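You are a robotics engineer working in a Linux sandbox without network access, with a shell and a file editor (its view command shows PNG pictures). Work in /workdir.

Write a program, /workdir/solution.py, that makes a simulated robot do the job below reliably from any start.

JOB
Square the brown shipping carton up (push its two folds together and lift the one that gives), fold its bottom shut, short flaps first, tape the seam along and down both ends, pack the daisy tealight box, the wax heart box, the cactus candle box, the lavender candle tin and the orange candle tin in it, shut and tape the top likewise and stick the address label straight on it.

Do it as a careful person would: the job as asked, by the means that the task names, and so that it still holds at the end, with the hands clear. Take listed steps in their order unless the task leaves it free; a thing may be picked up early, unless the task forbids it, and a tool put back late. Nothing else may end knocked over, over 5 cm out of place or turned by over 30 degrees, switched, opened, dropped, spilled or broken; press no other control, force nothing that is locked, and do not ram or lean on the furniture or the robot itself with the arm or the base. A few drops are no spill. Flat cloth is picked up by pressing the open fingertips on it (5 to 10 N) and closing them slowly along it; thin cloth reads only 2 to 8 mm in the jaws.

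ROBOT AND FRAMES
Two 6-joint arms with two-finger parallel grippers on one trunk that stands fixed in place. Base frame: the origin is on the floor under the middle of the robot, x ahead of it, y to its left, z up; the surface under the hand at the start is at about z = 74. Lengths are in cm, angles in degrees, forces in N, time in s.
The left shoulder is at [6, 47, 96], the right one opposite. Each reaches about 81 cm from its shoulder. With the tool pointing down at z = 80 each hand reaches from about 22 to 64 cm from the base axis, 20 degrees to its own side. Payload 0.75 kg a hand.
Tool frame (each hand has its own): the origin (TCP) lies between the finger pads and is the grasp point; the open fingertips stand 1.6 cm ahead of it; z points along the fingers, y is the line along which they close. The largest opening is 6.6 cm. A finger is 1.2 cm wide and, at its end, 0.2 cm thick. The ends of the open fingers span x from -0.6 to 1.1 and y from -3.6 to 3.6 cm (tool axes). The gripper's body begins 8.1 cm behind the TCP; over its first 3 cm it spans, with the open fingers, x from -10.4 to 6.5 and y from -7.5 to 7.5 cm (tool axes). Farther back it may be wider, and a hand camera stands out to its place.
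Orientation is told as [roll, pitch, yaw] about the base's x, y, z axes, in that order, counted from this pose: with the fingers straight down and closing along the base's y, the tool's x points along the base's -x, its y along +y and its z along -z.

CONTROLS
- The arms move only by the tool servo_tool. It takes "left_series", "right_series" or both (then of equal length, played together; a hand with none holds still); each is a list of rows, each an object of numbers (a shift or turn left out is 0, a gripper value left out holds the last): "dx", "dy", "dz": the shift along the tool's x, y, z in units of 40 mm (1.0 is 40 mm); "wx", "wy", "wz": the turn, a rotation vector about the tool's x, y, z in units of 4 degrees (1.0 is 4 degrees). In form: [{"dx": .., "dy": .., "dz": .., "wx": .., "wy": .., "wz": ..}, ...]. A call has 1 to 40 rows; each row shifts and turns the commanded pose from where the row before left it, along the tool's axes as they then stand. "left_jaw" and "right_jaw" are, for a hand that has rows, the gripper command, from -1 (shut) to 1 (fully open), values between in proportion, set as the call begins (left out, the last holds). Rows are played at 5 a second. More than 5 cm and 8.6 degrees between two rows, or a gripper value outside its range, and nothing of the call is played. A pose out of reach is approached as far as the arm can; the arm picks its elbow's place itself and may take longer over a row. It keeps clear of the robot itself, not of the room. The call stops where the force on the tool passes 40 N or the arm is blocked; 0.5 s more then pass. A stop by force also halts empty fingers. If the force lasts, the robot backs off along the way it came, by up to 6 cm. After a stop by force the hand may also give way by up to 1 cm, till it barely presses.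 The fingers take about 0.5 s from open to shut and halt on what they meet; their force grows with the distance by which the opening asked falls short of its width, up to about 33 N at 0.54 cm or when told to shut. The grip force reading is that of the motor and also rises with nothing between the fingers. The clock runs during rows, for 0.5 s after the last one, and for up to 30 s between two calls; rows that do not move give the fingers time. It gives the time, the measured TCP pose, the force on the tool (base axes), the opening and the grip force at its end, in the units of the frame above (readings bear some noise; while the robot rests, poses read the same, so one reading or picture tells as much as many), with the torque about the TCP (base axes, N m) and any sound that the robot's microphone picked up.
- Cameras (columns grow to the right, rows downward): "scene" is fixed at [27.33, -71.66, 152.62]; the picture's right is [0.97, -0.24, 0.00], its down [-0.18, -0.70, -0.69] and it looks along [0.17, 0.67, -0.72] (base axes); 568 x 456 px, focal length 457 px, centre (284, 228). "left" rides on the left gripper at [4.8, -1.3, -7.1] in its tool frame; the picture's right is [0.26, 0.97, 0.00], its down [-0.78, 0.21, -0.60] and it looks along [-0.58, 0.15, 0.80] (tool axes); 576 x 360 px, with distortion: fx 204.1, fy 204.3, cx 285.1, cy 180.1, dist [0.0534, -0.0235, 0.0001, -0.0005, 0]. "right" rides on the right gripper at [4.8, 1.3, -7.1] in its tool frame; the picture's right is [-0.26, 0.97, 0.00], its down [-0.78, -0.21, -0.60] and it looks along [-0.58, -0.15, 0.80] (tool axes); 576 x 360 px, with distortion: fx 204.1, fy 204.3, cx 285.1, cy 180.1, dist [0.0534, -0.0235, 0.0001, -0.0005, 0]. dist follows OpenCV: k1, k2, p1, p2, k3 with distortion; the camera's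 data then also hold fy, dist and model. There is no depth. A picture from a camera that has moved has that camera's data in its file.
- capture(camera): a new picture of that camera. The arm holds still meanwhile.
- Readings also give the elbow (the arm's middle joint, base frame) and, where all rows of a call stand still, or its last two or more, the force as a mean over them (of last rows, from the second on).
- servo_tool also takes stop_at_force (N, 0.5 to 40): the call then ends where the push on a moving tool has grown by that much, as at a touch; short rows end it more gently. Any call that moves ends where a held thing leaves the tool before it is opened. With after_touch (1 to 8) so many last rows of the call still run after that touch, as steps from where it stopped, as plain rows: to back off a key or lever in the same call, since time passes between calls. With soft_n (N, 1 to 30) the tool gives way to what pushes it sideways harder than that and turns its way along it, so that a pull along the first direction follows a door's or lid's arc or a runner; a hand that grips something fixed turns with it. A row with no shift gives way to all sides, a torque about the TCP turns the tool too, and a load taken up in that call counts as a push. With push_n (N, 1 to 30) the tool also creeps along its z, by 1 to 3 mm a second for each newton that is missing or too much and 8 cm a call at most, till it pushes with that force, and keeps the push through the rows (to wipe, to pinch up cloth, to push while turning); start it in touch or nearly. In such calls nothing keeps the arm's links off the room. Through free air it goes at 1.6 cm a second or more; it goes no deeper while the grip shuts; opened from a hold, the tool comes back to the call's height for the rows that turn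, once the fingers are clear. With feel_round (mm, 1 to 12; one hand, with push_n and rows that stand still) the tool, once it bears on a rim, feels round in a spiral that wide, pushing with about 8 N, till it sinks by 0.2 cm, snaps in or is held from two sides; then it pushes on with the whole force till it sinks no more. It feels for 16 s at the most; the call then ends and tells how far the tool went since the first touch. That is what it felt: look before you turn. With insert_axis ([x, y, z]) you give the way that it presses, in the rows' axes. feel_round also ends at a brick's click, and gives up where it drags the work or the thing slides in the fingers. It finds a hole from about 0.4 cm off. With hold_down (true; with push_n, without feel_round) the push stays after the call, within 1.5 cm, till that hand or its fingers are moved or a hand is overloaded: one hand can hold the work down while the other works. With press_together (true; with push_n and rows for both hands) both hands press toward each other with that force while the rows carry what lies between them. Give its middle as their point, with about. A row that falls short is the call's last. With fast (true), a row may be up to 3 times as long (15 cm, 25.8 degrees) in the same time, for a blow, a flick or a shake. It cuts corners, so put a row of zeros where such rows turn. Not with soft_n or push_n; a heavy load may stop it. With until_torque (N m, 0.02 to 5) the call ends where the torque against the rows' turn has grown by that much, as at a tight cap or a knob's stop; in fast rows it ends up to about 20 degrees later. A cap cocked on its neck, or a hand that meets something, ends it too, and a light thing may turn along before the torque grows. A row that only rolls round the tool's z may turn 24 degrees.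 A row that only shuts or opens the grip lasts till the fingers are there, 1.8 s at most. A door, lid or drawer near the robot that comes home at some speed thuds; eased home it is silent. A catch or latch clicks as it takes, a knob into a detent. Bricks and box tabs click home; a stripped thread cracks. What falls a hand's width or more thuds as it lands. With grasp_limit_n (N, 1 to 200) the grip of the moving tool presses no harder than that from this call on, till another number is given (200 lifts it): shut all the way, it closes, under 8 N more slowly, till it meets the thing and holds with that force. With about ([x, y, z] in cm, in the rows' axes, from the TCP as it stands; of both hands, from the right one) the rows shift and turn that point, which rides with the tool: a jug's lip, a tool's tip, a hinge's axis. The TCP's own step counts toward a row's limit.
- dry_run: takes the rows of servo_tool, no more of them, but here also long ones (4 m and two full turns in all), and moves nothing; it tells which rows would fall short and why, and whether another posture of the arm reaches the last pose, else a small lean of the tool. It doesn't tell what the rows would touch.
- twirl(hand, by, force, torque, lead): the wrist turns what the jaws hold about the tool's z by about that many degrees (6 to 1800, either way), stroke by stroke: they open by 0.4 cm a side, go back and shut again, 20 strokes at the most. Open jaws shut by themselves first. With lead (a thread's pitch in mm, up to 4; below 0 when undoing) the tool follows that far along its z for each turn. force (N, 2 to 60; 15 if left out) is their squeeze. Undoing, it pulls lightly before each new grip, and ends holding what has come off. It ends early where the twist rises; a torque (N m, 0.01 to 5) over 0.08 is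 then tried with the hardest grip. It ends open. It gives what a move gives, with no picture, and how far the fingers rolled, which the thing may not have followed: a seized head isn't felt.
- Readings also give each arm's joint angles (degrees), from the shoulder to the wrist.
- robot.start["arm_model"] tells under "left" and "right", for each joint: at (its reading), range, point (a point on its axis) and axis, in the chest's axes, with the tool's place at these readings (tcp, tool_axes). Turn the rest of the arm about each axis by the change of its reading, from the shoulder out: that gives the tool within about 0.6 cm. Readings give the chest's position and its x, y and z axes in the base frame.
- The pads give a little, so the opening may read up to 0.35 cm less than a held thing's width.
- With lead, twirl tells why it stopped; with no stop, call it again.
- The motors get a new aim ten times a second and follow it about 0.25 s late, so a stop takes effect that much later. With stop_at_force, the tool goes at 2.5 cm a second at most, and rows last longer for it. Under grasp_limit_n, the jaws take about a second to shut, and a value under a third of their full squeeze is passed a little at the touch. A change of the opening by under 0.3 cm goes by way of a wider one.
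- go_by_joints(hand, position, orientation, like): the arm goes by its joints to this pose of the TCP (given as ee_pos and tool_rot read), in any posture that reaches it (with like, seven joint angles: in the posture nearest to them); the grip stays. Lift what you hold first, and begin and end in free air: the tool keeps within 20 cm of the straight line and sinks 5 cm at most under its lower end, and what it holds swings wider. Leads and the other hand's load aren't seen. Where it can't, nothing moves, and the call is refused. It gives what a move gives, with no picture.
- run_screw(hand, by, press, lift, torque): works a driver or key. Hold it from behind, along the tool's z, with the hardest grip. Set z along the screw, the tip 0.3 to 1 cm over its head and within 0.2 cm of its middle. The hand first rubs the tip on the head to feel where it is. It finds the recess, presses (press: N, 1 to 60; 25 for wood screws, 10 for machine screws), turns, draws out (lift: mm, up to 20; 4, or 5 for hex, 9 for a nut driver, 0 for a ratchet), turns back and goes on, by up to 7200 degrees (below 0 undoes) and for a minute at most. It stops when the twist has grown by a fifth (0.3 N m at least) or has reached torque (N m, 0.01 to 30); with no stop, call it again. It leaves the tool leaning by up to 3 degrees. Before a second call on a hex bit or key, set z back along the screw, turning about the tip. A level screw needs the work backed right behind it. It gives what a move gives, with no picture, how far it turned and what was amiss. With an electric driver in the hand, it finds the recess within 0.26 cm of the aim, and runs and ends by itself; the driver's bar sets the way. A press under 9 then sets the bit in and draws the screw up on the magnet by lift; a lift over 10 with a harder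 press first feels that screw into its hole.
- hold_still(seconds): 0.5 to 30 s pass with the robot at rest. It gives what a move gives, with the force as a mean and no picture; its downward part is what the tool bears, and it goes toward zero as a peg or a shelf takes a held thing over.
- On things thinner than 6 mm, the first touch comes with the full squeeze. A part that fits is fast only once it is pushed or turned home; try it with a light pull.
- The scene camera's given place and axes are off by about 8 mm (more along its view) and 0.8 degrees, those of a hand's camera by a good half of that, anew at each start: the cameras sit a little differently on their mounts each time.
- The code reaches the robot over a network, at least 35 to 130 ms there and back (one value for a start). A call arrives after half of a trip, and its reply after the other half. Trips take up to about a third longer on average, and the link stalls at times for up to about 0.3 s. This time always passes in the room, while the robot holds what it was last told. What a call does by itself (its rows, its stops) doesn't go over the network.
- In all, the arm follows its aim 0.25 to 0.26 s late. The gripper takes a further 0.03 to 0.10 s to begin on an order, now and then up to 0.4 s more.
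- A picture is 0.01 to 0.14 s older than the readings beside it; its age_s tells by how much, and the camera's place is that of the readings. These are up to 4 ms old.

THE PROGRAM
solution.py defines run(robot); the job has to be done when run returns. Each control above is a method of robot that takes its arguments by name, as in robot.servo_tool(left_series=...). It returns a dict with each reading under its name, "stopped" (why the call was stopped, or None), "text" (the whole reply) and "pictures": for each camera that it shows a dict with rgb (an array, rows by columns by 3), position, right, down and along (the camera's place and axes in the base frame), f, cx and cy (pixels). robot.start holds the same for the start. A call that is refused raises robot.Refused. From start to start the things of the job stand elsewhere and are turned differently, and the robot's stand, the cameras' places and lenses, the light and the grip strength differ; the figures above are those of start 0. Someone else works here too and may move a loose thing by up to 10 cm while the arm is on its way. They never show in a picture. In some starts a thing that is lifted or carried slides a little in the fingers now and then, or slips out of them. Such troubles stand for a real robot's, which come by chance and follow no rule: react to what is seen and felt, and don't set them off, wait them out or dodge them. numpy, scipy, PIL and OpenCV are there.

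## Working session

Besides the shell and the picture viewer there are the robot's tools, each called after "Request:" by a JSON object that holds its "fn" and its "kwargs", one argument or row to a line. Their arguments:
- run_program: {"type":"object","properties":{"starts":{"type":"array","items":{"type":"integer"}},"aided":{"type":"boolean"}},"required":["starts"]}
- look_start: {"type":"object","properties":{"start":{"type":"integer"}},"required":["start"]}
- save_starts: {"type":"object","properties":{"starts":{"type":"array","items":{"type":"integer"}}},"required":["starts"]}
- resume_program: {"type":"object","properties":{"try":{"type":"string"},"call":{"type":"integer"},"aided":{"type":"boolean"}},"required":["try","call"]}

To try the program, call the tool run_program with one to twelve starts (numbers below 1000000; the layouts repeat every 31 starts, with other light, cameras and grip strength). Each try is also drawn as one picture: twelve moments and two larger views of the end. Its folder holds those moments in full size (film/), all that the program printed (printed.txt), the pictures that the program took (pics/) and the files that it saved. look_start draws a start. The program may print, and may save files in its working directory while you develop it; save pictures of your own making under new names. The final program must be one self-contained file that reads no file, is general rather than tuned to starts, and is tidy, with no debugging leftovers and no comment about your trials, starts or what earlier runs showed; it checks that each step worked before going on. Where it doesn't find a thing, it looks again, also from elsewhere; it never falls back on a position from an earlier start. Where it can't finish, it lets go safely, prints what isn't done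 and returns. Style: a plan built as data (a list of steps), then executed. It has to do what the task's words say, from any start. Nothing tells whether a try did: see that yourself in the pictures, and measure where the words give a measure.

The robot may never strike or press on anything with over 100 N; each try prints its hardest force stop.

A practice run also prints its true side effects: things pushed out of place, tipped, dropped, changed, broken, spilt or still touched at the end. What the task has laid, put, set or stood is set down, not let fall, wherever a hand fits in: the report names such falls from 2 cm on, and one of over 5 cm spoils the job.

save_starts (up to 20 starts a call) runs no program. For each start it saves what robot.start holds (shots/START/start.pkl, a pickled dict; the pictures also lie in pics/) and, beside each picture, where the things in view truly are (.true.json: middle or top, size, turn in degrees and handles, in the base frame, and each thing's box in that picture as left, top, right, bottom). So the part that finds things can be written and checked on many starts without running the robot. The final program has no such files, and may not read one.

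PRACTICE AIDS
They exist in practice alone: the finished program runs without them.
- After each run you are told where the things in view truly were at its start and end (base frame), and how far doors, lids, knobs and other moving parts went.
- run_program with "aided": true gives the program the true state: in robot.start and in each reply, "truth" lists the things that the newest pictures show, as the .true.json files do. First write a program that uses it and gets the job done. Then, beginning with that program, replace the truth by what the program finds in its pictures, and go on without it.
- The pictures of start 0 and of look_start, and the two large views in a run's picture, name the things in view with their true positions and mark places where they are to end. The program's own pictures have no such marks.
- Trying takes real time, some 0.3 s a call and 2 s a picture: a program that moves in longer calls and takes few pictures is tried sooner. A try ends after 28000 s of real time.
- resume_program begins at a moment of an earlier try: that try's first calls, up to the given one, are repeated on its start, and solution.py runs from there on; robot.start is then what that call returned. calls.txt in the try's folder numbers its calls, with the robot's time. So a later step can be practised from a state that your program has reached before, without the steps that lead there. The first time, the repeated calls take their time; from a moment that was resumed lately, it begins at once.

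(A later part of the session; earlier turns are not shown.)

```bash
cd /workdir && cat dev/camu.py dev/e3.py dev/cal1.py dev/cal2.py dev/mont.py; ls runs/007_start11 runs/009_start11 runs/005_start23
```

```text
import numpy as np, json, cv2
from scipy.spatial.transform import Rotation as Rot
from scipy.optimize import least_squares
np.set_printoptions(precision=2, suppress=True, linewidth=160)
class Cam:
    def __init__(s,d):
        s.p=np.array(d['position'],float); M=np.c_[d['right'],d['down'],d['along']]
        u,_,vt=np.linalg.svd(M); s.R=u@vt
        s.f=d['f']; s.fy=d.get('fy',d['f']); s.cx=d['cx']; s.cy=d['cy']; s.dist=np.array(d.get('dist',[0]*5),float)
    def moved(s,x):
        import copy; c=copy.copy(s); c.p=s.p+x[:3]; c.R=Rot.from_rotvec(np.radians(x[3:6])).as_matrix()@s.R; return c
    def proj(s,P):
        Q=(np.asarray(P,float)-s.p)@s.R; x=Q[...,0]/Q[...,2]; y=Q[...,1]/Q[...,2]
        k1,k2,p1,p2,k3=s.dist; r2=np.minimum(x*x+y*y,3.2); g=1+k1*r2+k2*r2**2+k3*r2**3
        return np.stack([s.f*(x*g+2*p1*x*y+p2*(r2+2*x*x))+s.cx, s.fy*(y*g+p1*(r2+2*y*y)+2*p2*x*y)+s.cy],-1)
    def ray(s,uv):
        K=np.array([[s.f,0,s.cx],[0,s.fy,s.cy],[0,0,1]])
        n=cv2.undistortPoints(np.asarray(uv,float).reshape(-1,1,2),K,s.dist).reshape(-1,2)
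        return np.c_[n,np.ones(len(n))]@s.R.T
    def on_z(s,uv,z):
        r=s.ray(uv); return s.p+r*((z-s.p[2])/r[:,2])[:,None]
def corners(t):
    c=np.array(t['centre']); h=np.array(t['size'])/2; R=Rot.from_euler('z',t['yaw'],degrees=True).as_matrix()
    return c+np.array([[a,b,d] for a in(-1,1) for b in(-1,1) for d in(-1,1)])*h@R.T
def shape(t):
    if 'tin' in t['name']:
        a=np.linspace(0,6.283,40); return np.array(t['centre'])+np.array([[2.7*np.cos(x),2.7*np.sin(x),z] for x in a for z in(-1.9,1.9)])
    return corners(t)
def true_cam(cam,things,W=576,H=360):
    T=[t for t in things if 'box' in t and 'size' in t and 'centre' in t and t.get('tilt')==0 and not any(k in t['name'] for k in('gun','carton','feeder'))]
    T=[t for t in T if t['box'][0]>0 and t['box'][1]>0 and t['box'][2]<W and t['box'][3]<H]
    def res(x):
        c=cam.moved(x); r=[]
        for t in T:
            u=c.proj(shape(t)); r+=list(np.r_[u.min(0),u.max(0)]-t['box'])
        return np.r_[r,x[:3]*.2,x[3:]*.05]
    o=least_squares(res,np.zeros(6)); return o.x,len(T),np.sqrt(np.mean(o.fun[:-6]**2)) if T else 0
def rectify(cam,img,z,x0,x1,y0,y1,ppc):
    X,Y=np.meshgrid(np.arange(x0,x1,1/ppc),np.arange(y1,y0,-1/ppc))
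    u=cam.proj(np.stack([X,Y,X*0+z],-1)).astype(np.float32)-0.5
    return cv2.remap(img,u[...,0],u[...,1],cv2.INTER_CUBIC)
def cam_in_tool(h):
    sg = 1 if h == 'left' else -1
    r = V(0.2588*sg, 0.9659, 0); a = V(-0.58, 0.1554*sg, 0.80); a -= r*(a@r); a /= np.linalg.norm(a)
    return V(4.8, -1.3*sg, -7.1), np.c_[r, np.cross(a, r), a]
def look_pose(h, eye, target, side, up_deg=18):
    a = unit(target - eye); d = unit(side - a*(a@side))
    C = np.c_[np.cross(d, a), d, a] @ rot((1,0,0), -up_deg)
    c, Ct = cam_in_tool(h); R = C @ Ct.T
    return eye - R @ c, R
def run(robot):
    b=Bot(robot); t=b.T['carton']; u=-V(cosd(t['yaw']),sind(t['yaw']),0); v=np.cross(u,UP); c=V(*t['centre'][:2],74)-8.5*u
    rng=np.random.default_rng(1)
    park={'left':fk('left',V(0,0,80,0,90,0)),'right':fk('right',V(-10,0,80,0,90,0))}
    b.go(**park); b.cap('scene')
    for h in HANDS:
        P=[]
        while len(P)<36:
            eye=V(rng.uniform(28,55),rng.uniform(-50,22),rng.uniform(94,116))
            if not 24<np.linalg.norm(eye-c)<46: continue
            a=rng.uniform(-180,180)
            p,R=look_pose(h,eye,c+rng.normal(size=3)*2,V(cosd(a),sind(a),0),14); q,d=ik(h,p,R)
            if d<59 and 18<q[4]<118 and abs(q[3])<100 and abs(q[5])<160 and p[2]>89 and p[0]<52: P.append((q,(p,R)))
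        q=b.q(h)
        while P:
            k=np.argmin([np.abs(x[0]-q).max() for x in P]); q,g=P.pop(k)
            b.go(**{h:g},v=4.5,w=8.2); b.cap(h)
            if len(P)%6==0: b.took(robot.hold_still(seconds=1)); b.cap(h)
        b.go(**{h:park[h]})
import sys; sys.path.insert(0,'/workdir/dev')
from camu import *; from core import *
import glob,pickle
from scipy.ndimage import map_coordinates, gaussian_filter
def recs(d):
    out={}; f=open(d+'/rec.pkl','rb'); last={}
    try:
        while 1:
            n,c,r=pickle.load(f); last={**last,**r}; out[n]=(c,last)
    except EOFError: return out
G0=V(13.6,13.2,-28.8,-29.1,11.5,11.9,-5.2,-4.5)
def flat_edges(g):
    z=lambda u:1.37-max(0,u+5)*.035
    E=[]
    for s in(-1,1):
        E+=[((-28,s*g[0]),(-6,s*g[0]),(0,-s)),((-4,s*g[1]),(11,s*g[1]),(0,-s)),((g[2],s*6),(g[2],s*13),(1,0)),((g[4],s*6),(g[4],s*12.6),(-1,0))]
    E+=[((g[3],-4),(g[3],4),(1,0)),((g[5],-4),(g[5],4),(-1,0))]
    P=[];T=[];N=[];I=[]
    for k,(a,b,n) in enumerate(E):
        a,b=V(*a,z(a[0])),V(*b,z(b[0])); m=int(round(np.linalg.norm(b-a)))+1
        P+=list(np.linspace(a,b,m)); T+=[unit(b-a)]*m; N+=[V(*n,0)]*m; I+=[k]*m
    return np.array(P),np.array(T),np.array(N),np.array(I)
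def search(cam,M,dark,P,T,N,w):
    uv=cam.proj(P); t=cam.proj(P+.1*T)-uv; n=np.c_[t[:,1],-t[:,0]]; n/=np.linalg.norm(n,axis=1)[:,None]
    n*=-np.sign(((cam.proj(P+.1*N)-uv)*n).sum(1))[:,None]
    s=np.arange(-w-3,w+3.1,.5); X=uv[:,None]+s[None,:,None]*n[:,None]-.5
    pr=map_coordinates(M,[X[...,1],X[...,0]],order=1,cval=np.nan)
    g=np.nan_to_num(pr[:,:-4]+pr[:,1:-3]-pr[:,3:-1]-pr[:,4:])/2; g=g[:,4:-4]; s=s[6:-6]
    k=np.clip(g.argmax(1),1,len(s)-2); i=np.arange(len(k)); a,b,c=g[i,k-1],g[i,k],g[i,k+1]
    o=s[k]+.5*np.clip((a-c)/(2*(a-2*b+c)-1e-9),-1,1); hit=uv+o[:,None]*n
    ok=(b>18)&(map_coordinates(dark,[hit[:,1],hit[:,0]],order=0,cval=1)==0)&(((P-cam.p)@cam.R[:,2])>3)
    return hit,n,ok
def maps(im):
    f=im.astype(np.float32); M=f[...,2]-f[...,0]
    d=((f.max(2)<75)&(M<14)).astype(np.uint8); d=cv2.morphologyEx(d,cv2.MORPH_OPEN,np.ones((7,7))); d[:2]=1;d[-2:]=1;d[:,:2]=1;d[:,-2:]=1
    return gaussian_filter(M,.6),cv2.dilate(d,np.ones((11,11)))
if __name__=='__main__':
  out={}
  for d in sys.argv[1:]:
    R=recs(d); T={t['name']:t for n in R for t in R[n][1]['truth']}
    c=V(*T['brown shipping carton']['centre'][:2],74); yaw=T['brown shipping carton']['yaw']
    u=-V(cosd(yaw),sind(yaw),0); F=np.c_[u,np.cross(u,UP),UP]; views=[]
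    for f in sorted(glob.glob(d+'/c*_[lr].png')):
        n=int(f[-9:-6]); h={'l':'left','r':'right'}[f[-5]]; cam=Cam(json.load(open(f[:-3]+'json'))); M,dk=maps(cv2.imread(f))
        P,Tn,N,I=flat_edges(G0); P=P@F.T+c; x=np.zeros(6)
        for w in(30,20,10,5,3):
            hit,nn,ok=search(cam.moved(x),M,dk,P,Tn@F.T,N@F.T,w)
            o=least_squares(lambda x:np.r_[((cam.moved(x).proj(P[ok])-hit[ok])*nn[ok]).sum(1),x[:3]*w/10,x[3:]*w/40],x,loss='soft_l1',f_scale=w/6); x=o.x
        views.append(dict(n=n,h=h,cam=cam,x=x,hit=hit,nn=nn,ok=ok,F=F,c=c,rec=R[n],rms=np.sqrt(np.mean(o.fun[:-6]**2))))
    out[d]=views
    print(d,np.percentile([v['rms'] for v in views],[10,50,90,100]),np.percentile([v['ok'].sum() for v in views],[0,10,50]))
  g=G0.copy(); A=[v for vs in out.values() for v in vs if v['rms']<1.5]
  res=lambda v,x,P:((v['cam'].moved(x).proj(P[v['ok']]@v['F'].T+v['c'])-v['hit'][v['ok']])*v['nn'][v['ok']]).sum(1)
  for it in range(5):
    def f(g):
        P=flat_edges(g)[0]; return np.r_[np.concatenate([res(v,v['x'],P) for v in A]),(g-G0)*3]
    o=least_squares(f,g,loss='soft_l1',f_scale=.4); g=o.x; P=flat_edges(g)[0]
    for v in A: v['x']=least_squares(lambda x:np.r_[res(v,x,P),x[:3]*.2,x[3:]*.05],v['x'],loss='soft_l1',f_scale=.4).x
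  print(g,np.median(np.abs(o.fun)))
  I=flat_edges(g)[3]; r=o.fun[:-8]; II=np.concatenate([I[v['ok']] for v in A]); print([round(np.median(np.abs(r[II==k])),2) for k in range(10)])
  pickle.dump((out,g),open('/workdir/tmp/cal.pkl','wb'))
  for v in A[:42:2]: print(v['n'],v['x'],np.delete(v['rec'][1][v['h']+'_joint angles'],2),v['ok'].sum())
from cal1 import *
out,g=pickle.load(open('/workdir/tmp/cal.pkl','rb')); P=flat_edges(g)[0]
def chain(h,q):
    s=SG[h]; Y=V(0,1,0); Ra=rot(UP,s*q[0]); e=SH[h]+Ra@rot(Y,q[1]+KINK)@V(0,0,L1); Rf=Ra@rot(Y,q[1]+q[2]); w=e+Rf@V(0,0,L2)
    R4=Rf@rot(UP,s*q[3]); R=R4@rot(Y,q[4])@rot(UP,s*q[5])
    return [SH[h],SH[h],e,w,w,w],[s*UP,Ra@Y,Ra@Y,s*Rf[:,2],R4@Y,s*R[:,2]],R
def grav(h,q):
    pts,ax,R=chain(h,q); m=[(1,.8,SH[h]+.68*(pts[2]-SH[h])),(2,.75,(pts[2]+pts[3])/2*.8+.2*pts[3]),(5,.7,pts[3]+R@V(-1.5,0,10.5))]
    return V(*[sum(np.cross(c-pts[j],-UP*k*9.81)@ax[j]/100 for i,k,c in m if i>=j) for j in range(6)])
if __name__=='__main__':
 for d,vs in out.items():
  for h in HANDS:
    A=[v for v in vs if v['h']==h and v['rms']<.6 and np.abs(v['x'][:3]).max()<3]
    for v in A:
        r=v['rec'][1]; p,R=V(*r[h+'_ee_pos']),rpy(*r[h+'_tool_rot']); v['q']=np.delete(r[h+'_joint angles'],2)
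        v['ct']=R.T@(v['cam'].p-p),R.T@v['cam'].R; v['g']=grav(h,v['q']); v['e']=ik(h,*v['rec'][0][h])[0]-v['q']
    ct=np.mean([v['ct'][0] for v in A],0); Rt=Rot.from_matrix([v['ct'][1] for v in A]).mean().as_matrix()
    print(d,h,len(A),'ct',ct,np.std([v['ct'][0] for v in A],0))
    def model(v,x,feats):
        dq=x[:6]+sum(x[15+6*k:21+6*k]*f(v) for k,f in enumerate(feats))
        p,R=fk(h,v['q']+dq); c=v['cam'].moved(np.zeros(6)); c.p=p+R@(ct+x[6:9]); c.R=R@Rot.from_rotvec(np.radians(x[9:12])).as_matrix()@Rt
        return ((c.proj(P[v['ok']]@(rot(UP,x[14])@v['F']).T+v['c']+V(x[12],x[13],0))-v['hit'][v['ok']])*v['nn'][v['ok']]).sum(1)
    FE=dict(g=lambda v:v['g'],sg=lambda v:np.tanh(v['g']/.02),e=lambda v:np.tanh(v['e']/.2),s=lambda v:sind(v['q']),c=lambda v:cosd(v['q']),l=lambda v:v['q']/90)
    for names in ([],['g'],['sg'],['e'],['s','c'],['l'],['g','sg'],['g','sg','e']):
        feats=[FE[n] for n in names]
        o=least_squares(lambda x:np.r_[np.concatenate([model(v,x,feats) for v in A]),x*.5,x[12:15]*30],np.zeros(15+6*len(feats)),loss='soft_l1')
        print('  ',names,round(np.mean(np.abs(o.fun)),2),o.x[:6],o.x[6:12] if len(names)!=1 else '',o.x[15:])
#!/usr/bin/env python3
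"""mont.py cols scale file[:x0,y0,x1,y1] ... -> tmp/a.png"""
import sys
from PIL import Image, ImageDraw
cols=int(sys.argv[1]); sc=float(sys.argv[2]); ims=[]
for f in sys.argv[3:]:
    n,*c=f.split(':'); im=Image.open(n).convert('RGB')
    if c: im=im.crop(tuple(map(int,c[0].split(','))))
    im=im.resize((int(im.width*sc),int(im.height*sc)),Image.LANCZOS)
    ImageDraw.Draw(im).text((2,2),'/'.join(n.split('/')[-3:]).replace('pics/',''),fill=(255,255,0)); ims.append(im)
w=max(i.width for i in ims); h=max(i.height for i in ims)
o=Image.new('RGB',(w*cols,h*((len(ims)+cols-1)//cols)))
for k,i in enumerate(ims): o.paste(i,((k%cols)*w,(k//cols)*h))
o.save('/workdir/tmp/a.png'); print(o.size)
runs/005_start23:
calls.txt
film
film.png
pics
printed.txt
solution.py

runs/007_start11:
c007_s.json
c007_s.png
c008_l.json
c008_l.png
c009_r.json
c009_r.png
c014_s.json
c014_s.png
c016_s.json
c016_s.png
c020_s.json
c020_s.png
c024_s.json
c024_s.png
c028_s.json
c028_s.png
c029_l.json
c029_l.png
c030_r.json
c030_r.png
c032_s.json
c032_s.png
c035_s.json
c035_s.png
calls.txt
cmds.pkl
film
film.png
log.txt
pics
printed.txt
rec.pkl
solution.py

runs/009_start11:
c002_r.json
c002_r.png
c012_s.json
c012_s.png
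c027_s.json
c027_s.png
c028_l.json
c028_l.png
c032_s.json
c032_s.png
c033_l.json
c033_l.png
calls.txt
cmds.pkl
film
film.png
log.txt
pics
printed.txt
rec.pkl
solution.py
```

```bash
cd /workdir && python3 -c "
import json
for t in json.load(open('shots/23/pics/000_scene.true.json'))['things']: print(t)
" 2>&1 | cut -c1-420; cat runs/007_start11/log.txt | cut -c1-250 | tail -42; dev/mont.py 3 1 runs/009_start11/c002_r.png runs/009_start11/c012_s.png runs/009_start11/c027_s.png runs/009_start11/c028_l.png runs/009_start11/c033_l.png runs/007_start11/c024_s.png
```

```text
{'name': 'brown shipping carton', 'centre': [33.6, -16.0, 74.2], 'size': [24.0, 10.1, 0.4], 'yaw': -75.0, 'tilt': 0, 'foot_top_z': [74.0, 74.3], 'box': [322, 274, 386, 278]}
{'name': 'daisy tealight box', 'centre': [36.7, 13.6, 75.2], 'size': [9.0, 4.6, 2.4], 'yaw': 92.0, 'tilt': 0, 'foot_top_z': [74.0, 76.4], 'box': [265, 314, 311, 379]}
{'name': 'brown shipping carton inside', 'top': [29.3, -17.1, 82.8], 'size': [22.8, 15.8], 'yaw': -75.0}
{'name': 'wax heart box', 'centre': [29.1, 18.8, 75.3], 'size': [7.5, 5.0, 2.6], 'yaw': -86.0, 'tilt': 0, 'foot_top_z': [74.0, 76.6], 'box': [311, 355, 358, 419]}
{'name': 'cactus candle box', 'centre': [30.8, 4.1, 76.0], 'size': [5.2, 5.2, 4.0], 'yaw': 165.0, 'tilt': 0, 'foot_top_z': [74.0, 78.0], 'box': [320, 278, 367, 330]}
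{'name': 'lavender candle tin', 'centre': [39.9, 4.4, 75.9], 'size': [5.4, 5.4, 3.8], 'yaw': 172.0, 'tilt': 0, 'foot_top_z': [74.0, 77.8], 'box': [266, 273, 302, 314]}
{'name': 'orange candle tin', 'centre': [51.8, 20.1, 75.9], 'size': [5.4, 5.4, 3.8], 'yaw': 46.0, 'tilt': 0, 'foot_top_z': [74.0, 77.8], 'box': [147, 330, 190, 378]}
{'name': 'address label', 'centre': [49.1, 7.5, 81.5], 'size': [7.6, 11.4, 0.0], 'yaw': -90.0, 'tilt': 0, 'foot_top_z': [81.4, 81.6], 'box': [172, 246, 263, 292]}
{'name': 'brown shipping carton back top flap', 'centre': [47.2, -29.9, 75.2], 'handles': [[50.5, -28.9, 75.2]], 'moves': 'turns', 'axis': [-0.26, 0.96, 0.0], 'pivot': [43.0, -31.0, 75.2], 'now': 0.0, 'shut_open': [90.0, 0.0], 'box': [272, 153, 318, 213]}
{'name': 'brown shipping carton back wall', 'centre': [38.1, -32.3, 75.2], 'moves': 'turns', 'axis': [-0.96, -0.26, 0.0], 'pivot': [41.3, -43.9, 75.0], 'now': 178.0, 'shut_open': [90.0, 0.0], 'box': [312, 152, 372, 214]}
{'name': 'brown shipping carton back bottom flap', 'centre': [29.1, -34.8, 75.2], 'handles': [[26.7, -39.5, 75.2]], 'moves': 'turns', 'axis': [0.26, -0.96, 0.0], 'pivot': [33.2, -33.7, 75.2], 'now': 0.0, 'shut_open': [90.0, 0.0], 'box': [358, 153, 417, 213]}
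{'name': 'brown shipping carton front top flap', 'centre': [42.7, -13.5, 74.2], 'handles': [[46.0, -12.6, 74.2]], 'moves': 'turns', 'axis': [0.26, -0.96, 0.0], 'pivot': [38.5, -14.6, 74.2], 'now': 0.0, 'shut_open': [90.0, 0.0], 'box': [271, 213, 323, 276]}
{'name': 'brown shipping carton left top flap', 'centre': [41.4, -10.2, 74.9], 'handles': [[44.7, -9.3, 74.9]], 'moves': 'turns', 'axis': [-0.26, 0.96, -0.03], 'pivot': [37.2, -11.3, 74.9], 'now': 0.0, 'shut_open': [90.0, 0.0], 'box': [273, 214, 325, 275]}
{'name': 'label feeder', 'centre': [51.7, 7.5, 77.7], 'size': [12.0, 11.8, 7.5], 'yaw': -90.0, 'tilt': 0, 'foot_top_z': [74.0, 81.5], 'box': [148, 237, 250, 335]}
{'name': 'red tape gun', 'centre': [43.0, -54.8, 76.9], 'size': [30.7, 12.5, 5.8], 'yaw': -12.0, 'tilt': 0, 'foot_top_z': [74.0, 79.8], 'handles': [[33.5, -54.6, 76.9]], 'box': [300, 105, 403, 143]}
{'name': 'brown shipping carton left wall', 'centre': [32.7, -12.6, 74.9], 'moves': 'turns', 'axis': [-0.96, -0.26, 0.0], 'pivot': [34.9, -20.8, 75.0], 'now': 2.0, 'shut_open': [90.0, 0.0], 'box': [319, 213, 383, 276]}
#16  t=15.8 carton [41.7, -11.8, 74.7] yaw -85.0 tilt 2  pe gun [47.4, -53.3, 76.9] yaw 18.0 tilt 0 [[39.1, -57.8, 76.9]] | lW [41.4, -8.2, 75.4] 3.0 | rW [43.4, -32.2, 76.0] 3.0 | bW [43.1, -28.6, 76.7] 177.0 | lB 0 rB -0 lT 0 fT 0 bT 0
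  TEXT 17 ['stops so far: 1, the hardest at 40 N']
#17 20 l t=17.5 tip=[41.7   0.59 74.35] err=[1.13 1.14 0.73] aerr=[ 0.9 -0.7 -0.7] F=[2.8, 13.1, 16.6] M=[0.54, 0.85, -0.78] w=5.43 q=[ 48  50  74  20  39 -51]
#17 20 r t=17.5 tip=[ 44.27 -40.61  78.62] err=[-0.34 -1.25 -1.04] aerr=[-1.1  0.7  0.6] F=[2.0, -9.6, -4.8] M=[-0.18, -0.2, 0.25] w=5.3 q=[   2   24  110   17   48 -106]
#17  t=17.5 carton [41.8, -12.3, 74.2] yaw -86.0 tilt 0  pe gun [47.4, -53.3, 76.9] yaw 18.0 tilt 0 [[39.1, -57.8, 76.9]] | lW [41.6, -8.3, 77.4] 18.8 | rW [43.3, -32.4, 76.9] 18.8 | bW [43.0, -28.4, 80.0] 161.2 | lB 0 rB -0 lT 0 fT 0 bT 0
  TEXT 18 ['stops so far: 1, the hardest at 40 N']
#18 30 l t=19.3 tip=[41.9  -0.17 74.41] err=[1.26 1.13 0.71] aerr=[ 0.8 -1.  -0.6] F=[2.2, 16.0, 17.8] M=[0.54, 0.87, -0.89] w=5.44 q=[ 47  49  76  27  35 -57]
#18 30 r t=19.3 tip=[ 44.44 -40.14  81.3 ] err=[-0.11 -1.35 -0.85] aerr=[-1.5  0.4  0.4] F=[0.9, -10.8, -1.5] M=[-0.25, -0.21, 0.28] w=5.3 q=[   1   22  109   21   53 -109]
#18  t=19.3 carton [42.1, -13.0, 74.3] yaw -86.0 tilt 1  pe gun [47.4, -53.3, 76.9] yaw 18.0 tilt 0 [[39.1, -57.8, 76.9]] | lW [41.7, -8.4, 78.8] 28.9 | rW [43.5, -32.5, 78.2] 28.8 | bW [43.2, -27.9, 82.7] 151.1 | lB 0 rB -0 lT 0 fT 0 bT 0
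  TEXT 19 ['stops so far: 1, the hardest at 40 N']
#19 40 l t=20.9 tip=[42.01 -1.14 74.5 ] err=[1.25 1.19 0.65] aerr=[ 0.7 -1.2 -0.7] F=[1.0, 15.7, 10.1] M=[0.35, 0.53, -0.77] w=5.38 q=[ 47  50  78  35  32 -65]
#19 40 r t=20.9 tip=[ 44.58 -39.39  83.75] err=[ 0.09 -1.33 -0.59] aerr=[-1.3 -0.2 -0. ] F=[2.4, -10.7, 0.5] M=[-0.21, -0.09, 0.23] w=5.3 q=[   0   20  108   26   57 -111]
#20  t=20.9 carton [42.3, -13.9, 74.3] yaw -85.0 tilt 1  pe gun [47.4, -53.3, 76.9] yaw 18.0 tilt 0 [[39.1, -57.8, 76.9]] | lW [41.8, -8.5, 80.1] 39.1 | rW [43.8, -32.7, 79.5] 39.0 | bW [43.3, -27.2, 85.3] 140.9 | lB 0 rB -0 lT 0 bT 0
  TEXT 21 ['stops so far: 1, the hardest at 40 N']
#21 50 l t=22.6 tip=[42.11 -2.26 74.58] err=[1.22 1.31 0.48] aerr=[ 0.9 -1.  -0. ] F=[-5.9, 21.5, 9.6] M=[0.34, 0.36, -0.73] w=5.38 q=[ 47  50  78  44  29 -72]
#21 50 r t=22.6 tip=[ 44.5  -38.42  85.92] err=[ 0.1  -1.23 -0.24] aerr=[-1.  -0.2 -0.1] F=[2.8, -9.2, 4.2] M=[-0.17, -0.04, 0.19] w=5.3 q=[  -1   18  107   29   61 -112]
#21  t=22.6 carton [42.4, -15.0, 74.4] yaw -85.0 tilt 1  | lW [41.8, -8.5, 81.2] 49.3 | rW [43.8, -32.7, 80.6] 49.3 | bW [43.3, -26.3, 87.5] 130.7 | lB 0 rB -0 lT 0 fT 0 bT 0
  TEXT 22 ['stops so far: 1, the hardest at 40 N']
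#22 60 l t=24.3 tip=[42.04 -3.75 74.67] err=[1.   1.27 0.2 ] aerr=[ 1.  -0.8 -0. ] F=[-8.9, 23.3, 9.7] M=[0.21, 0.19, -0.53] w=5.41 q=[ 47  51  77  52  28 -80]
#22 60 r t=24.3 tip=[ 44.44 -37.15  87.45] err=[ 0.13 -0.9  -0.11] aerr=[-0.6 -0.2 -0.5] F=[0.0, -6.5, 5.1] M=[-0.11, 0.08, 0.12] w=5.29 q=[  -1   17  107   33   64 -114]
#22  t=24.3 carton [42.4, -16.4, 74.4] yaw -85.0 tilt 1  | lW [41.7, -8.6, 82.3] 60.5 | rW [43.9, -32.9, 81.6] 60.5 | bW [43.1, -25.0, 89.4] 119.5 | lB 0 rB -0 lT 0 fT 0 bT 0
  TEXT 23 ['stops so far: 1, the hardest at 40 N']
#23 70 l t=25.9 tip=[41.96 -5.41 74.77] err=[ 0.76  1.2  -0.22] aerr=[ 1.2 -0.7 -0.2] F=[-7.9, 18.8, 4.6] M=[0.19, 0.09, -0.5] w=5.4 q=[ 48  53  76  62  27 -88]
#23 70 r t=25.9 tip=[ 44.53 -35.92  88.76] err=[ 0.31 -0.69  0.24] aerr=[-0.  -0.4 -1. ] F=[1.7, -5.1, 7.4] M=[-0.09, 0.12, 0.03] w=5.29 q=[  -1   16  106   37   66 -114]
#24  t=25.9 carton [42.4, -18.0, 74.5] yaw -84.0 tilt 1  | lW [41.5, -8.8, 83.0] 71.0 | rW [44.0, -33.0, 82.3] 71.0 | bW [43.1, -23.8, 90.8] 109.0 | lB 0 rB -0 lT 0 rT -0 fT 0 bT 0
  TEXT 25 ['stops so far: 1, the hardest at 40 N']
#25 80 l t=27.6 tip=[41.56 -8.05 76.04] err=[0.19 0.29 0.34] aerr=[ 0.4 -0.4  0. ] F=[-7.6, 9.9, 4.6] M=[0.07, -0.08, -0.02] w=5.4 q=[ 49  54  73  70  27 -94]
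#25 80 r t=27.6 tip=[ 44.47 -34.56  89.42] err=[ 0.35 -0.35  0.44] aerr=[-0.3 -1.2 -0.3] F=[1.2, -0.7, 2.6] M=[-0.1, -0.19, -0.04] w=5.3 q=[   0   16  106   40   67 -116]
#25  t=27.6 carton [41.8, -20.3, 78.7] yaw -84.0 tilt 16  | lW [41.9, -11.0, 84.0] 57.9 | rW [44.2, -34.5, 89.8] 57.9 | bW [44.3, -25.2, 95.1] 122.1 | lB 0 rB -0 bB 0 lT 0 rT -0 fT 1 bT 0
  TEXT 26 ['stops so far: 1, the hardest at 40 N']
#26 90 l t=29.4 tip=[41.7  -9.93 76.96] err=[0.14 0.17 0.37] aerr=[ 0.3 -0.3  0.2] F=[-6.8, 10.1, 4.3] M=[0.15, -0.26, 0.15] w=5.37 q=[ 50  56  71  78  27 -99]
#26 90 r t=29.4 tip=[ 44.27 -33.54  89.56] err=[ 0.25 -0.35  0.57] aerr=[-0.6 -1.2 -0.4] F=[-0.6, -1.9, 3.7] M=[-0.13, -0.17, -0.08] w=5.3 q=[   0   17  107   43   67 -118]
#26  t=29.4 carton [42.8, -21.3, 81.3] yaw -80.0 tilt 26  | lW [42.6, -13.1, 84.5] 44.6 | rW [46.6, -35.1, 94.1] 44.6 | bW [46.3, -26.9, 97.2] 135.4 | lB 0 rB 1 bB 0 lT 0 rT -0 bT 0
  TEXT 27 ['stops so far: 1, the hardest at 40 N']
#27 100 l t=31.0 tip=[ 42.01 -10.63  76.22] err=[ 0.26  1.2  -1.44] aerr=[ 2.5 -0.8 -0.2] F=[-10.9, 23.0, 3.5] M=[0.25, -0.29, -0.3] w=5.43 q=[  50   58   69   84   27 -105]
#27 100 r t=31.0 tip=[ 44.58 -33.65  89.33] err=[ 0.65 -1.43  0.81] aerr=[-1.3 -2.5 -0.3] F=[3.3, -12.0, 8.6] M=[-0.22, 0.1, 0.49] w=5.28 q=[  -1   18  107   46   67 -121]
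#28  t=31.0 carton [43.2, -21.6, 81.0] yaw -79.0 tilt 28  | lW [42.7, -13.9, 83.7] 40.7 | rW [47.0, -35.4, 94.1] 40.7 | bW [46.5, -27.7, 96.8] 139.3 | lB 0 rB 2 bB 0 lT -1 fT 4 bT 0
  TEXT 31 ['stops so far: 1, the hardest at 40 N']
#32  t=33.5 carton [43.0, -23.0, 80.7] yaw -79.0 tilt 24  | lW [42.7, -15.8, 83.9] 38.7 | rW [47.1, -38.0, 92.4] 38.7 | bW [46.8, -30.8, 95.6] 141.3 | lB 0 rB 1 bB 0 lT -1 rT -0 bT 0
  TEXT 33 ['stops so far: 1, the hardest at 40 N']
#33  t=34.6 carton [43.2, -22.6, 81.5] yaw -77.0 tilt 28  | lW [42.7, -15.2, 84.2] 38.6 | rW [47.5, -36.8, 94.2] 38.6 | bW [47.1, -29.4, 96.8] 141.4 | lB 0 rB 2 bB 0 lT -1 rT -0 fT 2
#35  t=40.3 carton [43.3, -22.7, 81.6] yaw -77.0 tilt 28  | lW [42.8, -15.3, 84.3] 38.6 | rW [47.8, -36.8, 94.3] 38.6 | bW [47.4, -29.4, 96.9] 141.4 | lB 0 rB 2 bB 0 lT -1 rT -0 fT 2
(1728, 912)
```

View /workdir/tmp/a.png

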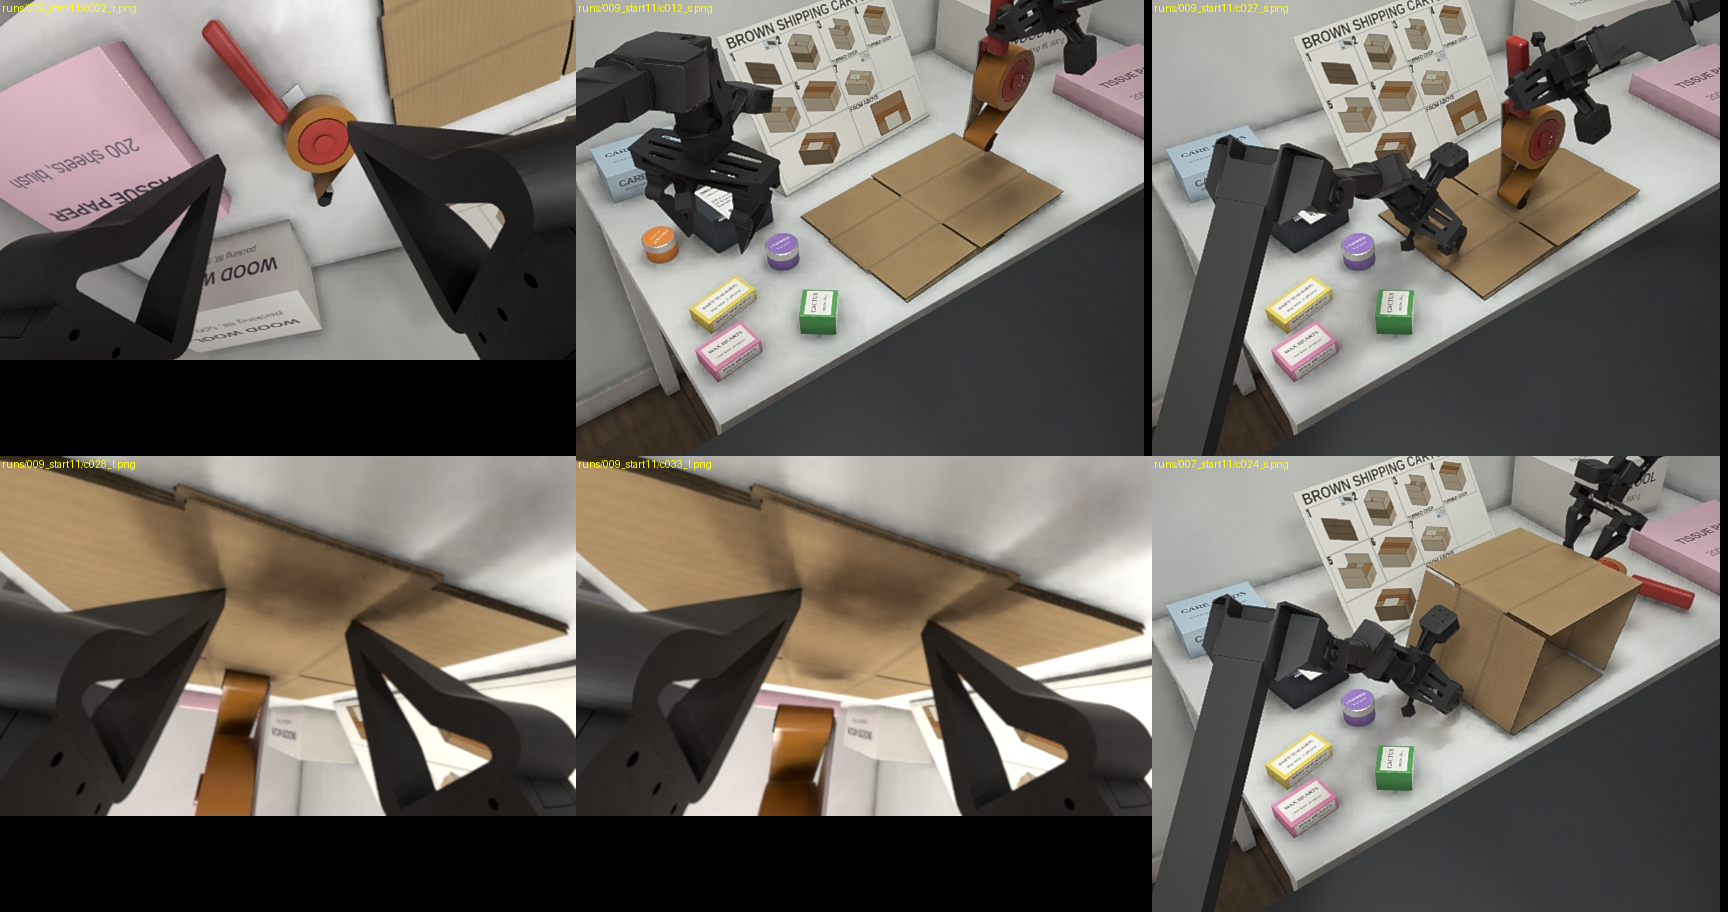

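```bash
cd /workdir && ls runs/005_start23/pics runs/004_start23/pics | grep png; cat runs/009_start11/log.txt | cut -c1-200 | sed -n 1,40p; python3 dev/cal2.py 2>/dev/null | head -0; cd dev; timeout 100 python3 - <<'E'
import re
s=open('cal2.py').read().replace("for names in ([],['g'],['sg'],['e'],['s','c'],['l'],['g','sg'],['g','sg','e'])","for names in ([],)").replace("x[12:15]*30]","x[12:15]*30,x[11]*30]")
exec(s)
E
```

```text
000_left.png
000_right.png
000_scene.png
008_right.png
009_scene.png
011_right.png
013_right.png
016_right.png
020_right.png
024_right.png
026_right.png
027_scene.png
000_left.png
000_right.png
000_scene.png
006_right.png
010_right.png
015_right.png
020_right.png
024_right.png
030_right.png
035_right.png
039_right.png
044_right.png
049_right.png
#5 grip roller [ 62.85 -55.99  76.9 ] axis [-0.  0. -1.] X [ 0.97  0.24 -0.  ] inhand [-17.98  -6.16   6.5 ] h [ 3.77 -1.11 -1.69] F=[-2.6, 1.5, 6.0] M=[0.01, -0.17, 0.05] w=2.22
#6 lift roller [ 62.75 -56.07  76.84] axis [-0.16  0.02 -0.99] X [ 0.97  0.21 -0.15] inhand [-17.43  -6.66   8.55] h [ 3.16 -0.88 -1.89] F=[0.2, -0.4, -11.5] M=[-0.27, 0.03, -0.11] w=2.18
#7 lift roller [ 63.31 -55.35  78.26] axis [-0.32 -0.02 -0.95] X [ 0.92  0.22 -0.32] inhand [-16.15  -6.24  11.62] h [ 2.34 -0.77 -2.31] F=[0.1, 0.0, -12.0] M=[-0.27, 0.16, -0.06] w=2.17
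#8 lift roller [ 64.42 -55.02  83.2 ] axis [-0.33  0.01 -0.95] X [ 0.92  0.22 -0.32] inhand [-16.31  -6.03  11.6 ] h [ 2.25 -0.57 -2.24] F=[1.7, -1.0, -11.7] M=[-0.24, 0.15, -0.05] w=2.17
#9 lift roller [ 65.5  -54.49  88.2 ] axis [-0.33  0.   -0.95] X [ 0.92  0.23 -0.32] inhand [-16.48  -5.66  11.56] h [ 2.16 -0.47 -2.27] F=[0.8, -1.4, -10.6] M=[-0.24, 0.11, -0.04] w=2.17
#11 up r t=25.9 tip=[ 45.83 -31.85 103.34] err=[ 0.11 -0.08 -1.09] aerr=[ 0.6  1.8 -1.2] F=[7.1, 5.7, -4.0] M=[0.05, 0.14, -0.28] w=2.17 q=[  35  -12  122  -54   36 -126]
#12  roller [ 44.08 -30.75  83.43] axis [0.99 0.16 0.03] X [ 0.06 -0.12 -0.99] inhand [-15.88  -6.02  12.2 ] h [ 1.67 -0.19 -2.76] F=[7.1, 5.7, -4.0] M=[0.05, 0.14, -0.28] w=2.17
[ 43.79 -31.39  76.5 ]
#15 dn roller [ 43.1  -31.    78.82] axis [ 0.99  0.11 -0.02] X [-0.   -0.14 -0.99] inhand [-16.48  -6.12  11.84] h [ 1.41 -0.2  -2.67] F=[0.7, -0.5, 0.9] M=[0.29, 0.01, 0.13] w=2.17
#16 dn roller [ 43.11 -31.21  77.72] axis [ 1.    0.08 -0.02] X [-0.   -0.15 -0.99] inhand [-16.53  -6.01  11.97] h [ 1.35 -0.19 -2.6 ] F=[-0.2, 0.6, 1.1] M=[0.02, 0.07, -0.24] w=2.17
#17 dn roller [ 43.11 -31.21  76.62] axis [ 1.    0.08 -0.02] X [-0.   -0.15 -0.99] inhand [-16.6   -6.03  11.98] h [ 1.31 -0.22 -2.55] F=[-0.4, 0.1, 0.5] M=[0.03, 0.07, -0.24] w=2.17
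#18 dn roller [ 43.6  -30.95  76.51] axis [ 1.    0.03 -0.  ] X [ 0.   -0.14 -0.99] inhand [-16.43  -6.16  12.  ] h [ 1.35 -0.15 -2.63] F=[-0.3, 0.5, 5.7] M=[0.01, 0.12, -0.22] w=2.17
#19 dn roller [ 43.71 -31.17  76.42] axis [ 1.    0.03 -0.  ] X [ 0.   -0.16 -0.99] inhand [-16.72  -5.95  11.89] h [ 1.29 -0.22 -2.55] F=[-0.5, 0.2, 9.1] M=[0.01, 0.18, -0.24] w=2.17
#19  l t=35.9 tip=[41.35 -3.7  75.25] err=[ 0.47 -0.13  1.43] aerr=[-0.9 -0.4  0.5] F=[-5.6, 8.7, 12.6] M=[0.09, 0.5, -0.24] w=6.6 q=[ 50  51  72  30  34 -56]
#19  r t=35.9 tip=[ 46.21 -31.72  96.77] err=[ 0.12 -0.05  1.35] aerr=[ 1.4 -1.5 -0.5] F=[-0.5, 0.2, 9.1] M=[0.01, 0.18, -0.24] w=2.17 q=[  37   -4  128  -71   35 -102]
#20 roll 1 roller [ 43.52 -30.38  76.42] axis [ 1.    0.06 -0.  ] X [ 0.01 -0.16 -0.99] inhand [-16.75  -6.21  11.81] h [ 1.23 -0.18 -2.55] F=[-3.3, -6.2, 7.9] M=[-0.02, -0.19, 0.3] w=2.17
#21 roll 2 roller [ 43.42 -29.38  76.42] axis [ 1.    0.06 -0.  ] X [ 0.01 -0.16 -0.99] inhand [-16.75  -6.25  11.78] h [ 1.23 -0.2  -2.56] F=[-3.5, -7.1, 8.7] M=[-0.1, -0.05, 0.27] w=2.17
#22 roll 3 roller [ 43.34 -28.5   76.42] axis [ 1.    0.09 -0.  ] X [ 0.01 -0.16 -0.99] inhand [-16.77  -6.26  11.78] h [ 1.21 -0.2  -2.57] F=[-3.9, -6.9, 7.7] M=[-0.13, -0.01, 0.26] w=2.17
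#23 roll 4 roller [ 43.23 -27.62  76.42] axis [ 1.    0.06 -0.  ] X [ 0.01 -0.17 -0.99] inhand [-16.8   -6.03  11.87] h [ 1.21 -0.19 -2.52] F=[-3.9, -7.3, 8.1] M=[-0.08, -0.13, 0.24] w=2.17
#24 roll 6 roller [ 42.75 -25.65  76.42] axis [ 0.99  0.11 -0.02] X [ 0.   -0.17 -0.99] inhand [-17.04  -6.11  11.55] h [ 1.21 -0.24 -2.54] F=[-4.1, -7.0, 7.9] M=[-0.04, -0.1, 0.25] w=2.17
#25 roll 8 roller [ 42.55 -23.75  76.42] axis [ 0.99  0.11 -0.02] X [ 0.   -0.17 -0.99] inhand [-17.04  -6.14  11.58] h [ 1.21 -0.27 -2.51] F=[-3.0, -7.7, 7.7] M=[-0.09, -0.14, 0.22] w=2.17
#26 roll 12 roller [ 42.13 -19.73  76.42] axis [ 1.    0.08 -0.02] X [-0.   -0.17 -0.99] inhand [-17.07  -6.07  11.6 ] h [ 1.19 -0.26 -2.5 ] F=[-4.5, -7.9, 7.5] M=[-0.05, 0.0, 0.21] w=2.17
#28  t=45.5 carton [41.9, -11.9, 74.2] yaw -84.0 tilt 0  pe gun [42.6, -22.4, 91.3] yaw -91.0 tilt 89 [[42.5, -19.1, 100.2]] | lW [41.6, -8.5, 74.8] 2.0 | bW [43.6, -28.9, 75.1] 178.0 | lB 0 fB 0 lT 0
#28  l t=45.5 tip=[41.37 -3.77 75.23] err=[ 0.49 -0.2   1.41] aerr=[-0.9 -0.5  0.5] F=[-4.5, 9.5, 13.6] M=[0.04, 0.44, -0.18] w=6.6 q=[ 50  51  72  30  34 -56]
#28  r t=45.5 tip=[ 45.06 -20.03  96.91] err=[ 0.22 -0.3   1.48] aerr=[ 0.7 -1.6  0.2] F=[-4.5, -7.9, 7.5] M=[-0.05, 0.0, 0.21] w=2.17 q=[  53    8  111  -65   49 -100]
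#29 rise roller [ 40.9  -18.73  76.95] axis [ 1.    0.08 -0.05] X [-0.04 -0.17 -0.99] inhand [-17.09  -6.    11.58] h [ 1.22 -0.26 -2.47] F=[-4.4, -8.9, -4.5] M=[0.26, -0.09, 0.2] w=2.17
#30 rise roller [ 40.8  -17.63  78.75] axis [ 1.    0.08 -0.05] X [-0.04 -0.17 -0.99] inhand [-16.9   -6.18  11.61] h [ 1.31 -0.29 -2.51] F=[-2.9, -7.4, -6.0] M=[0.28, -0.13, 0.19] w=2.17
#31 rise roller [ 40.7  -16.63  80.65] axis [ 1.    0.08 -0.05] X [-0.04 -0.17 -0.99] inhand [-16.86  -6.22  11.6 ] h [ 1.32 -0.28 -2.54] F=[-3.7, -6.9, -7.1] M=[0.27, -0.12, 0.21] w=2.17
#33  t=50.6 carton [42.0, -12.0, 74.2] yaw -85.0 tilt 0  pe gun [41.7, -19.3, 95.5] yaw -101.0 tilt 87 [[41.9, -16.0, 104.4]] | lW [41.6, -8.5, 74.8] 2.0 | bW [43.6, -28.9, 75.2] 178.0 | lB 0 fB 0 bB 
runs/011_start11 left 40 ct [ 4.77 -1.26 -7.1 ] [0.07 0.07 0.04]
   [] 0.37 [ 0.62 -0.06 -0.24 -1.15 -1.75  3.12] [ 0.52 -0.3  -0.45  0.18  0.62 -0.  ] []
runs/011_start11 right 40 ct [ 4.79  1.28 -7.09] [0.04 0.04 0.05]
   [] 0.49 [-0.4   0.11 -0.55  2.58 -2.61  2.79] [ 0.23  0.1  -0.58 -0.12 -0.09  0.  ] []
runs/011_start25 left 39 ct [ 4.79 -1.28 -7.  ] [0.05 0.06 0.03]
   [] 0.43 [ 1.31 -0.33  0.32 -2.83 -2.03  2.71] [-0.19  0.29  0.31  0.41 -0.43 -0.  ] []
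runs/011_start25 right 42 ct [ 4.81  1.27 -7.09] [0.04 0.03 0.04]
   [] 0.43 [-1.26 -0.2  -0.26  4.55  0.62 -2.56] [ 0.66  0.68 -0.61  0.06 -0.03 -0.  ] []
```

```bash
cd /workdir && dev/mont.py 3 1.1 runs/005_start23/pics/0{08,11,13,16,20,24}_right.png
```

```text
Traceback (most recent call last):
  File "/workdir/dev/mont.py", line 7, in <module>
    n,*c=f.split(':'); im=Image.open(n).convert('RGB')
                          ~~~~~~~~~~^^^
FileNotFoundError: [Errno 2] No such file or directory: 'runs/005_start23/pics/008_right.png'
```

View /workdir/tmp/a.png

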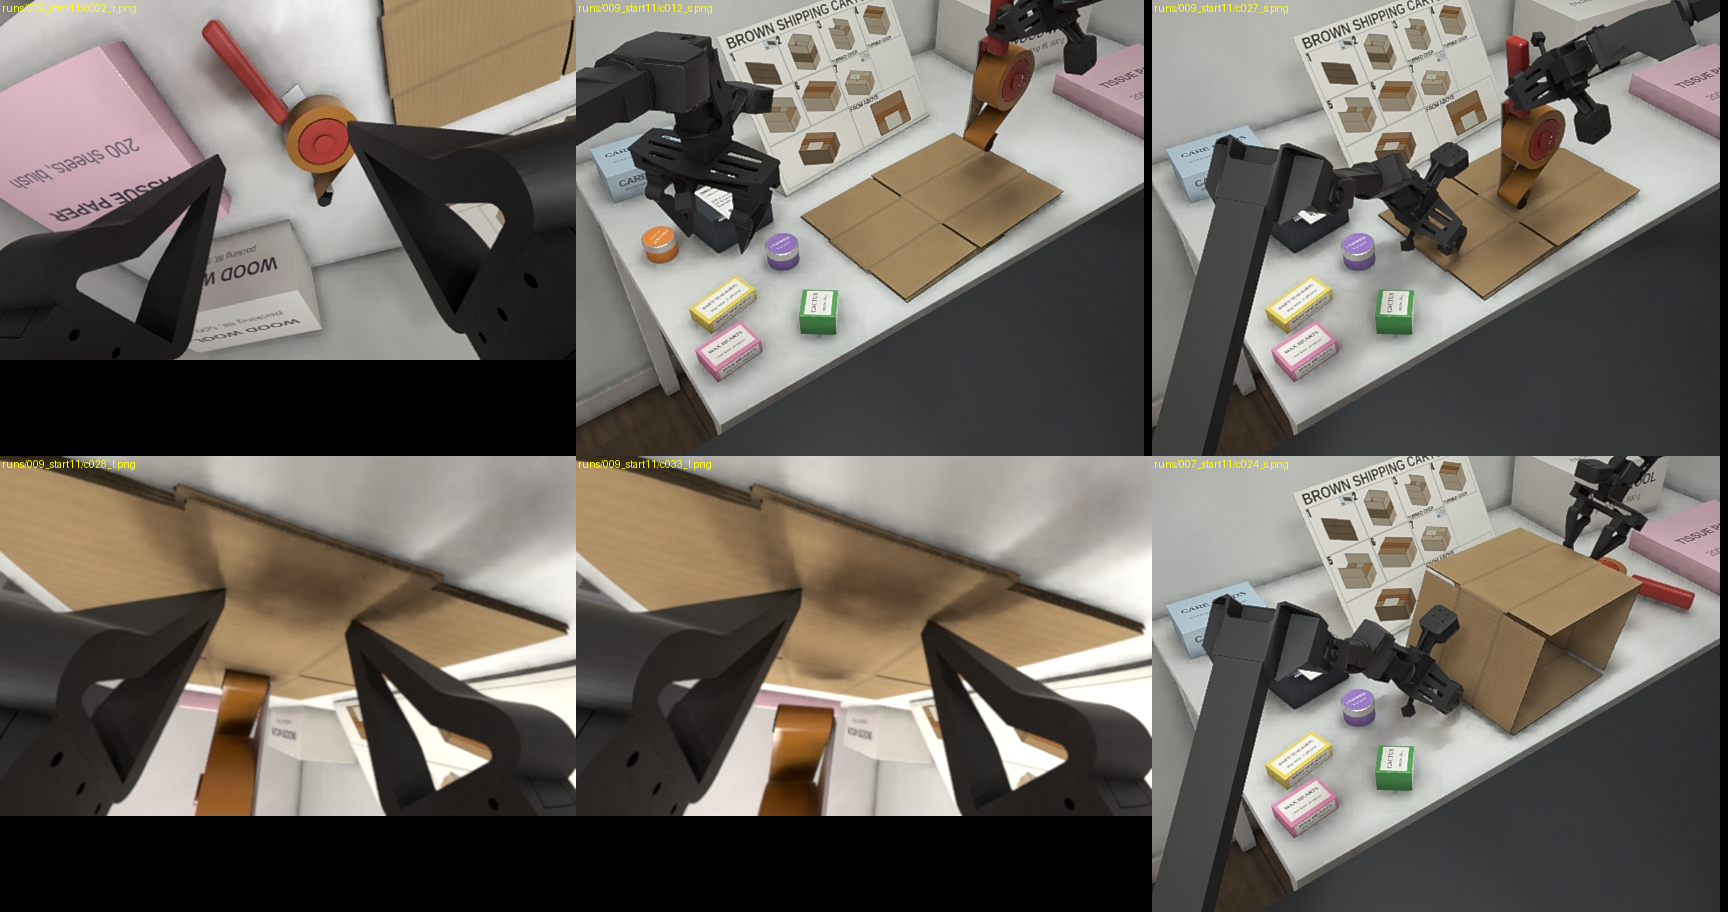

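```bash
cd /workdir && sed -i 's/^cols=int/import os; os.path.exists("\/workdir\/tmp\/a.png") and os.remove("\/workdir\/tmp\/a.png")\ncols=int/' dev/mont.py && dev/mont.py 3 1 runs/005_start23/pics/0{10,15,20,24,30,35,39,44,49}_right.png
```

```text
(1728, 1080)
```

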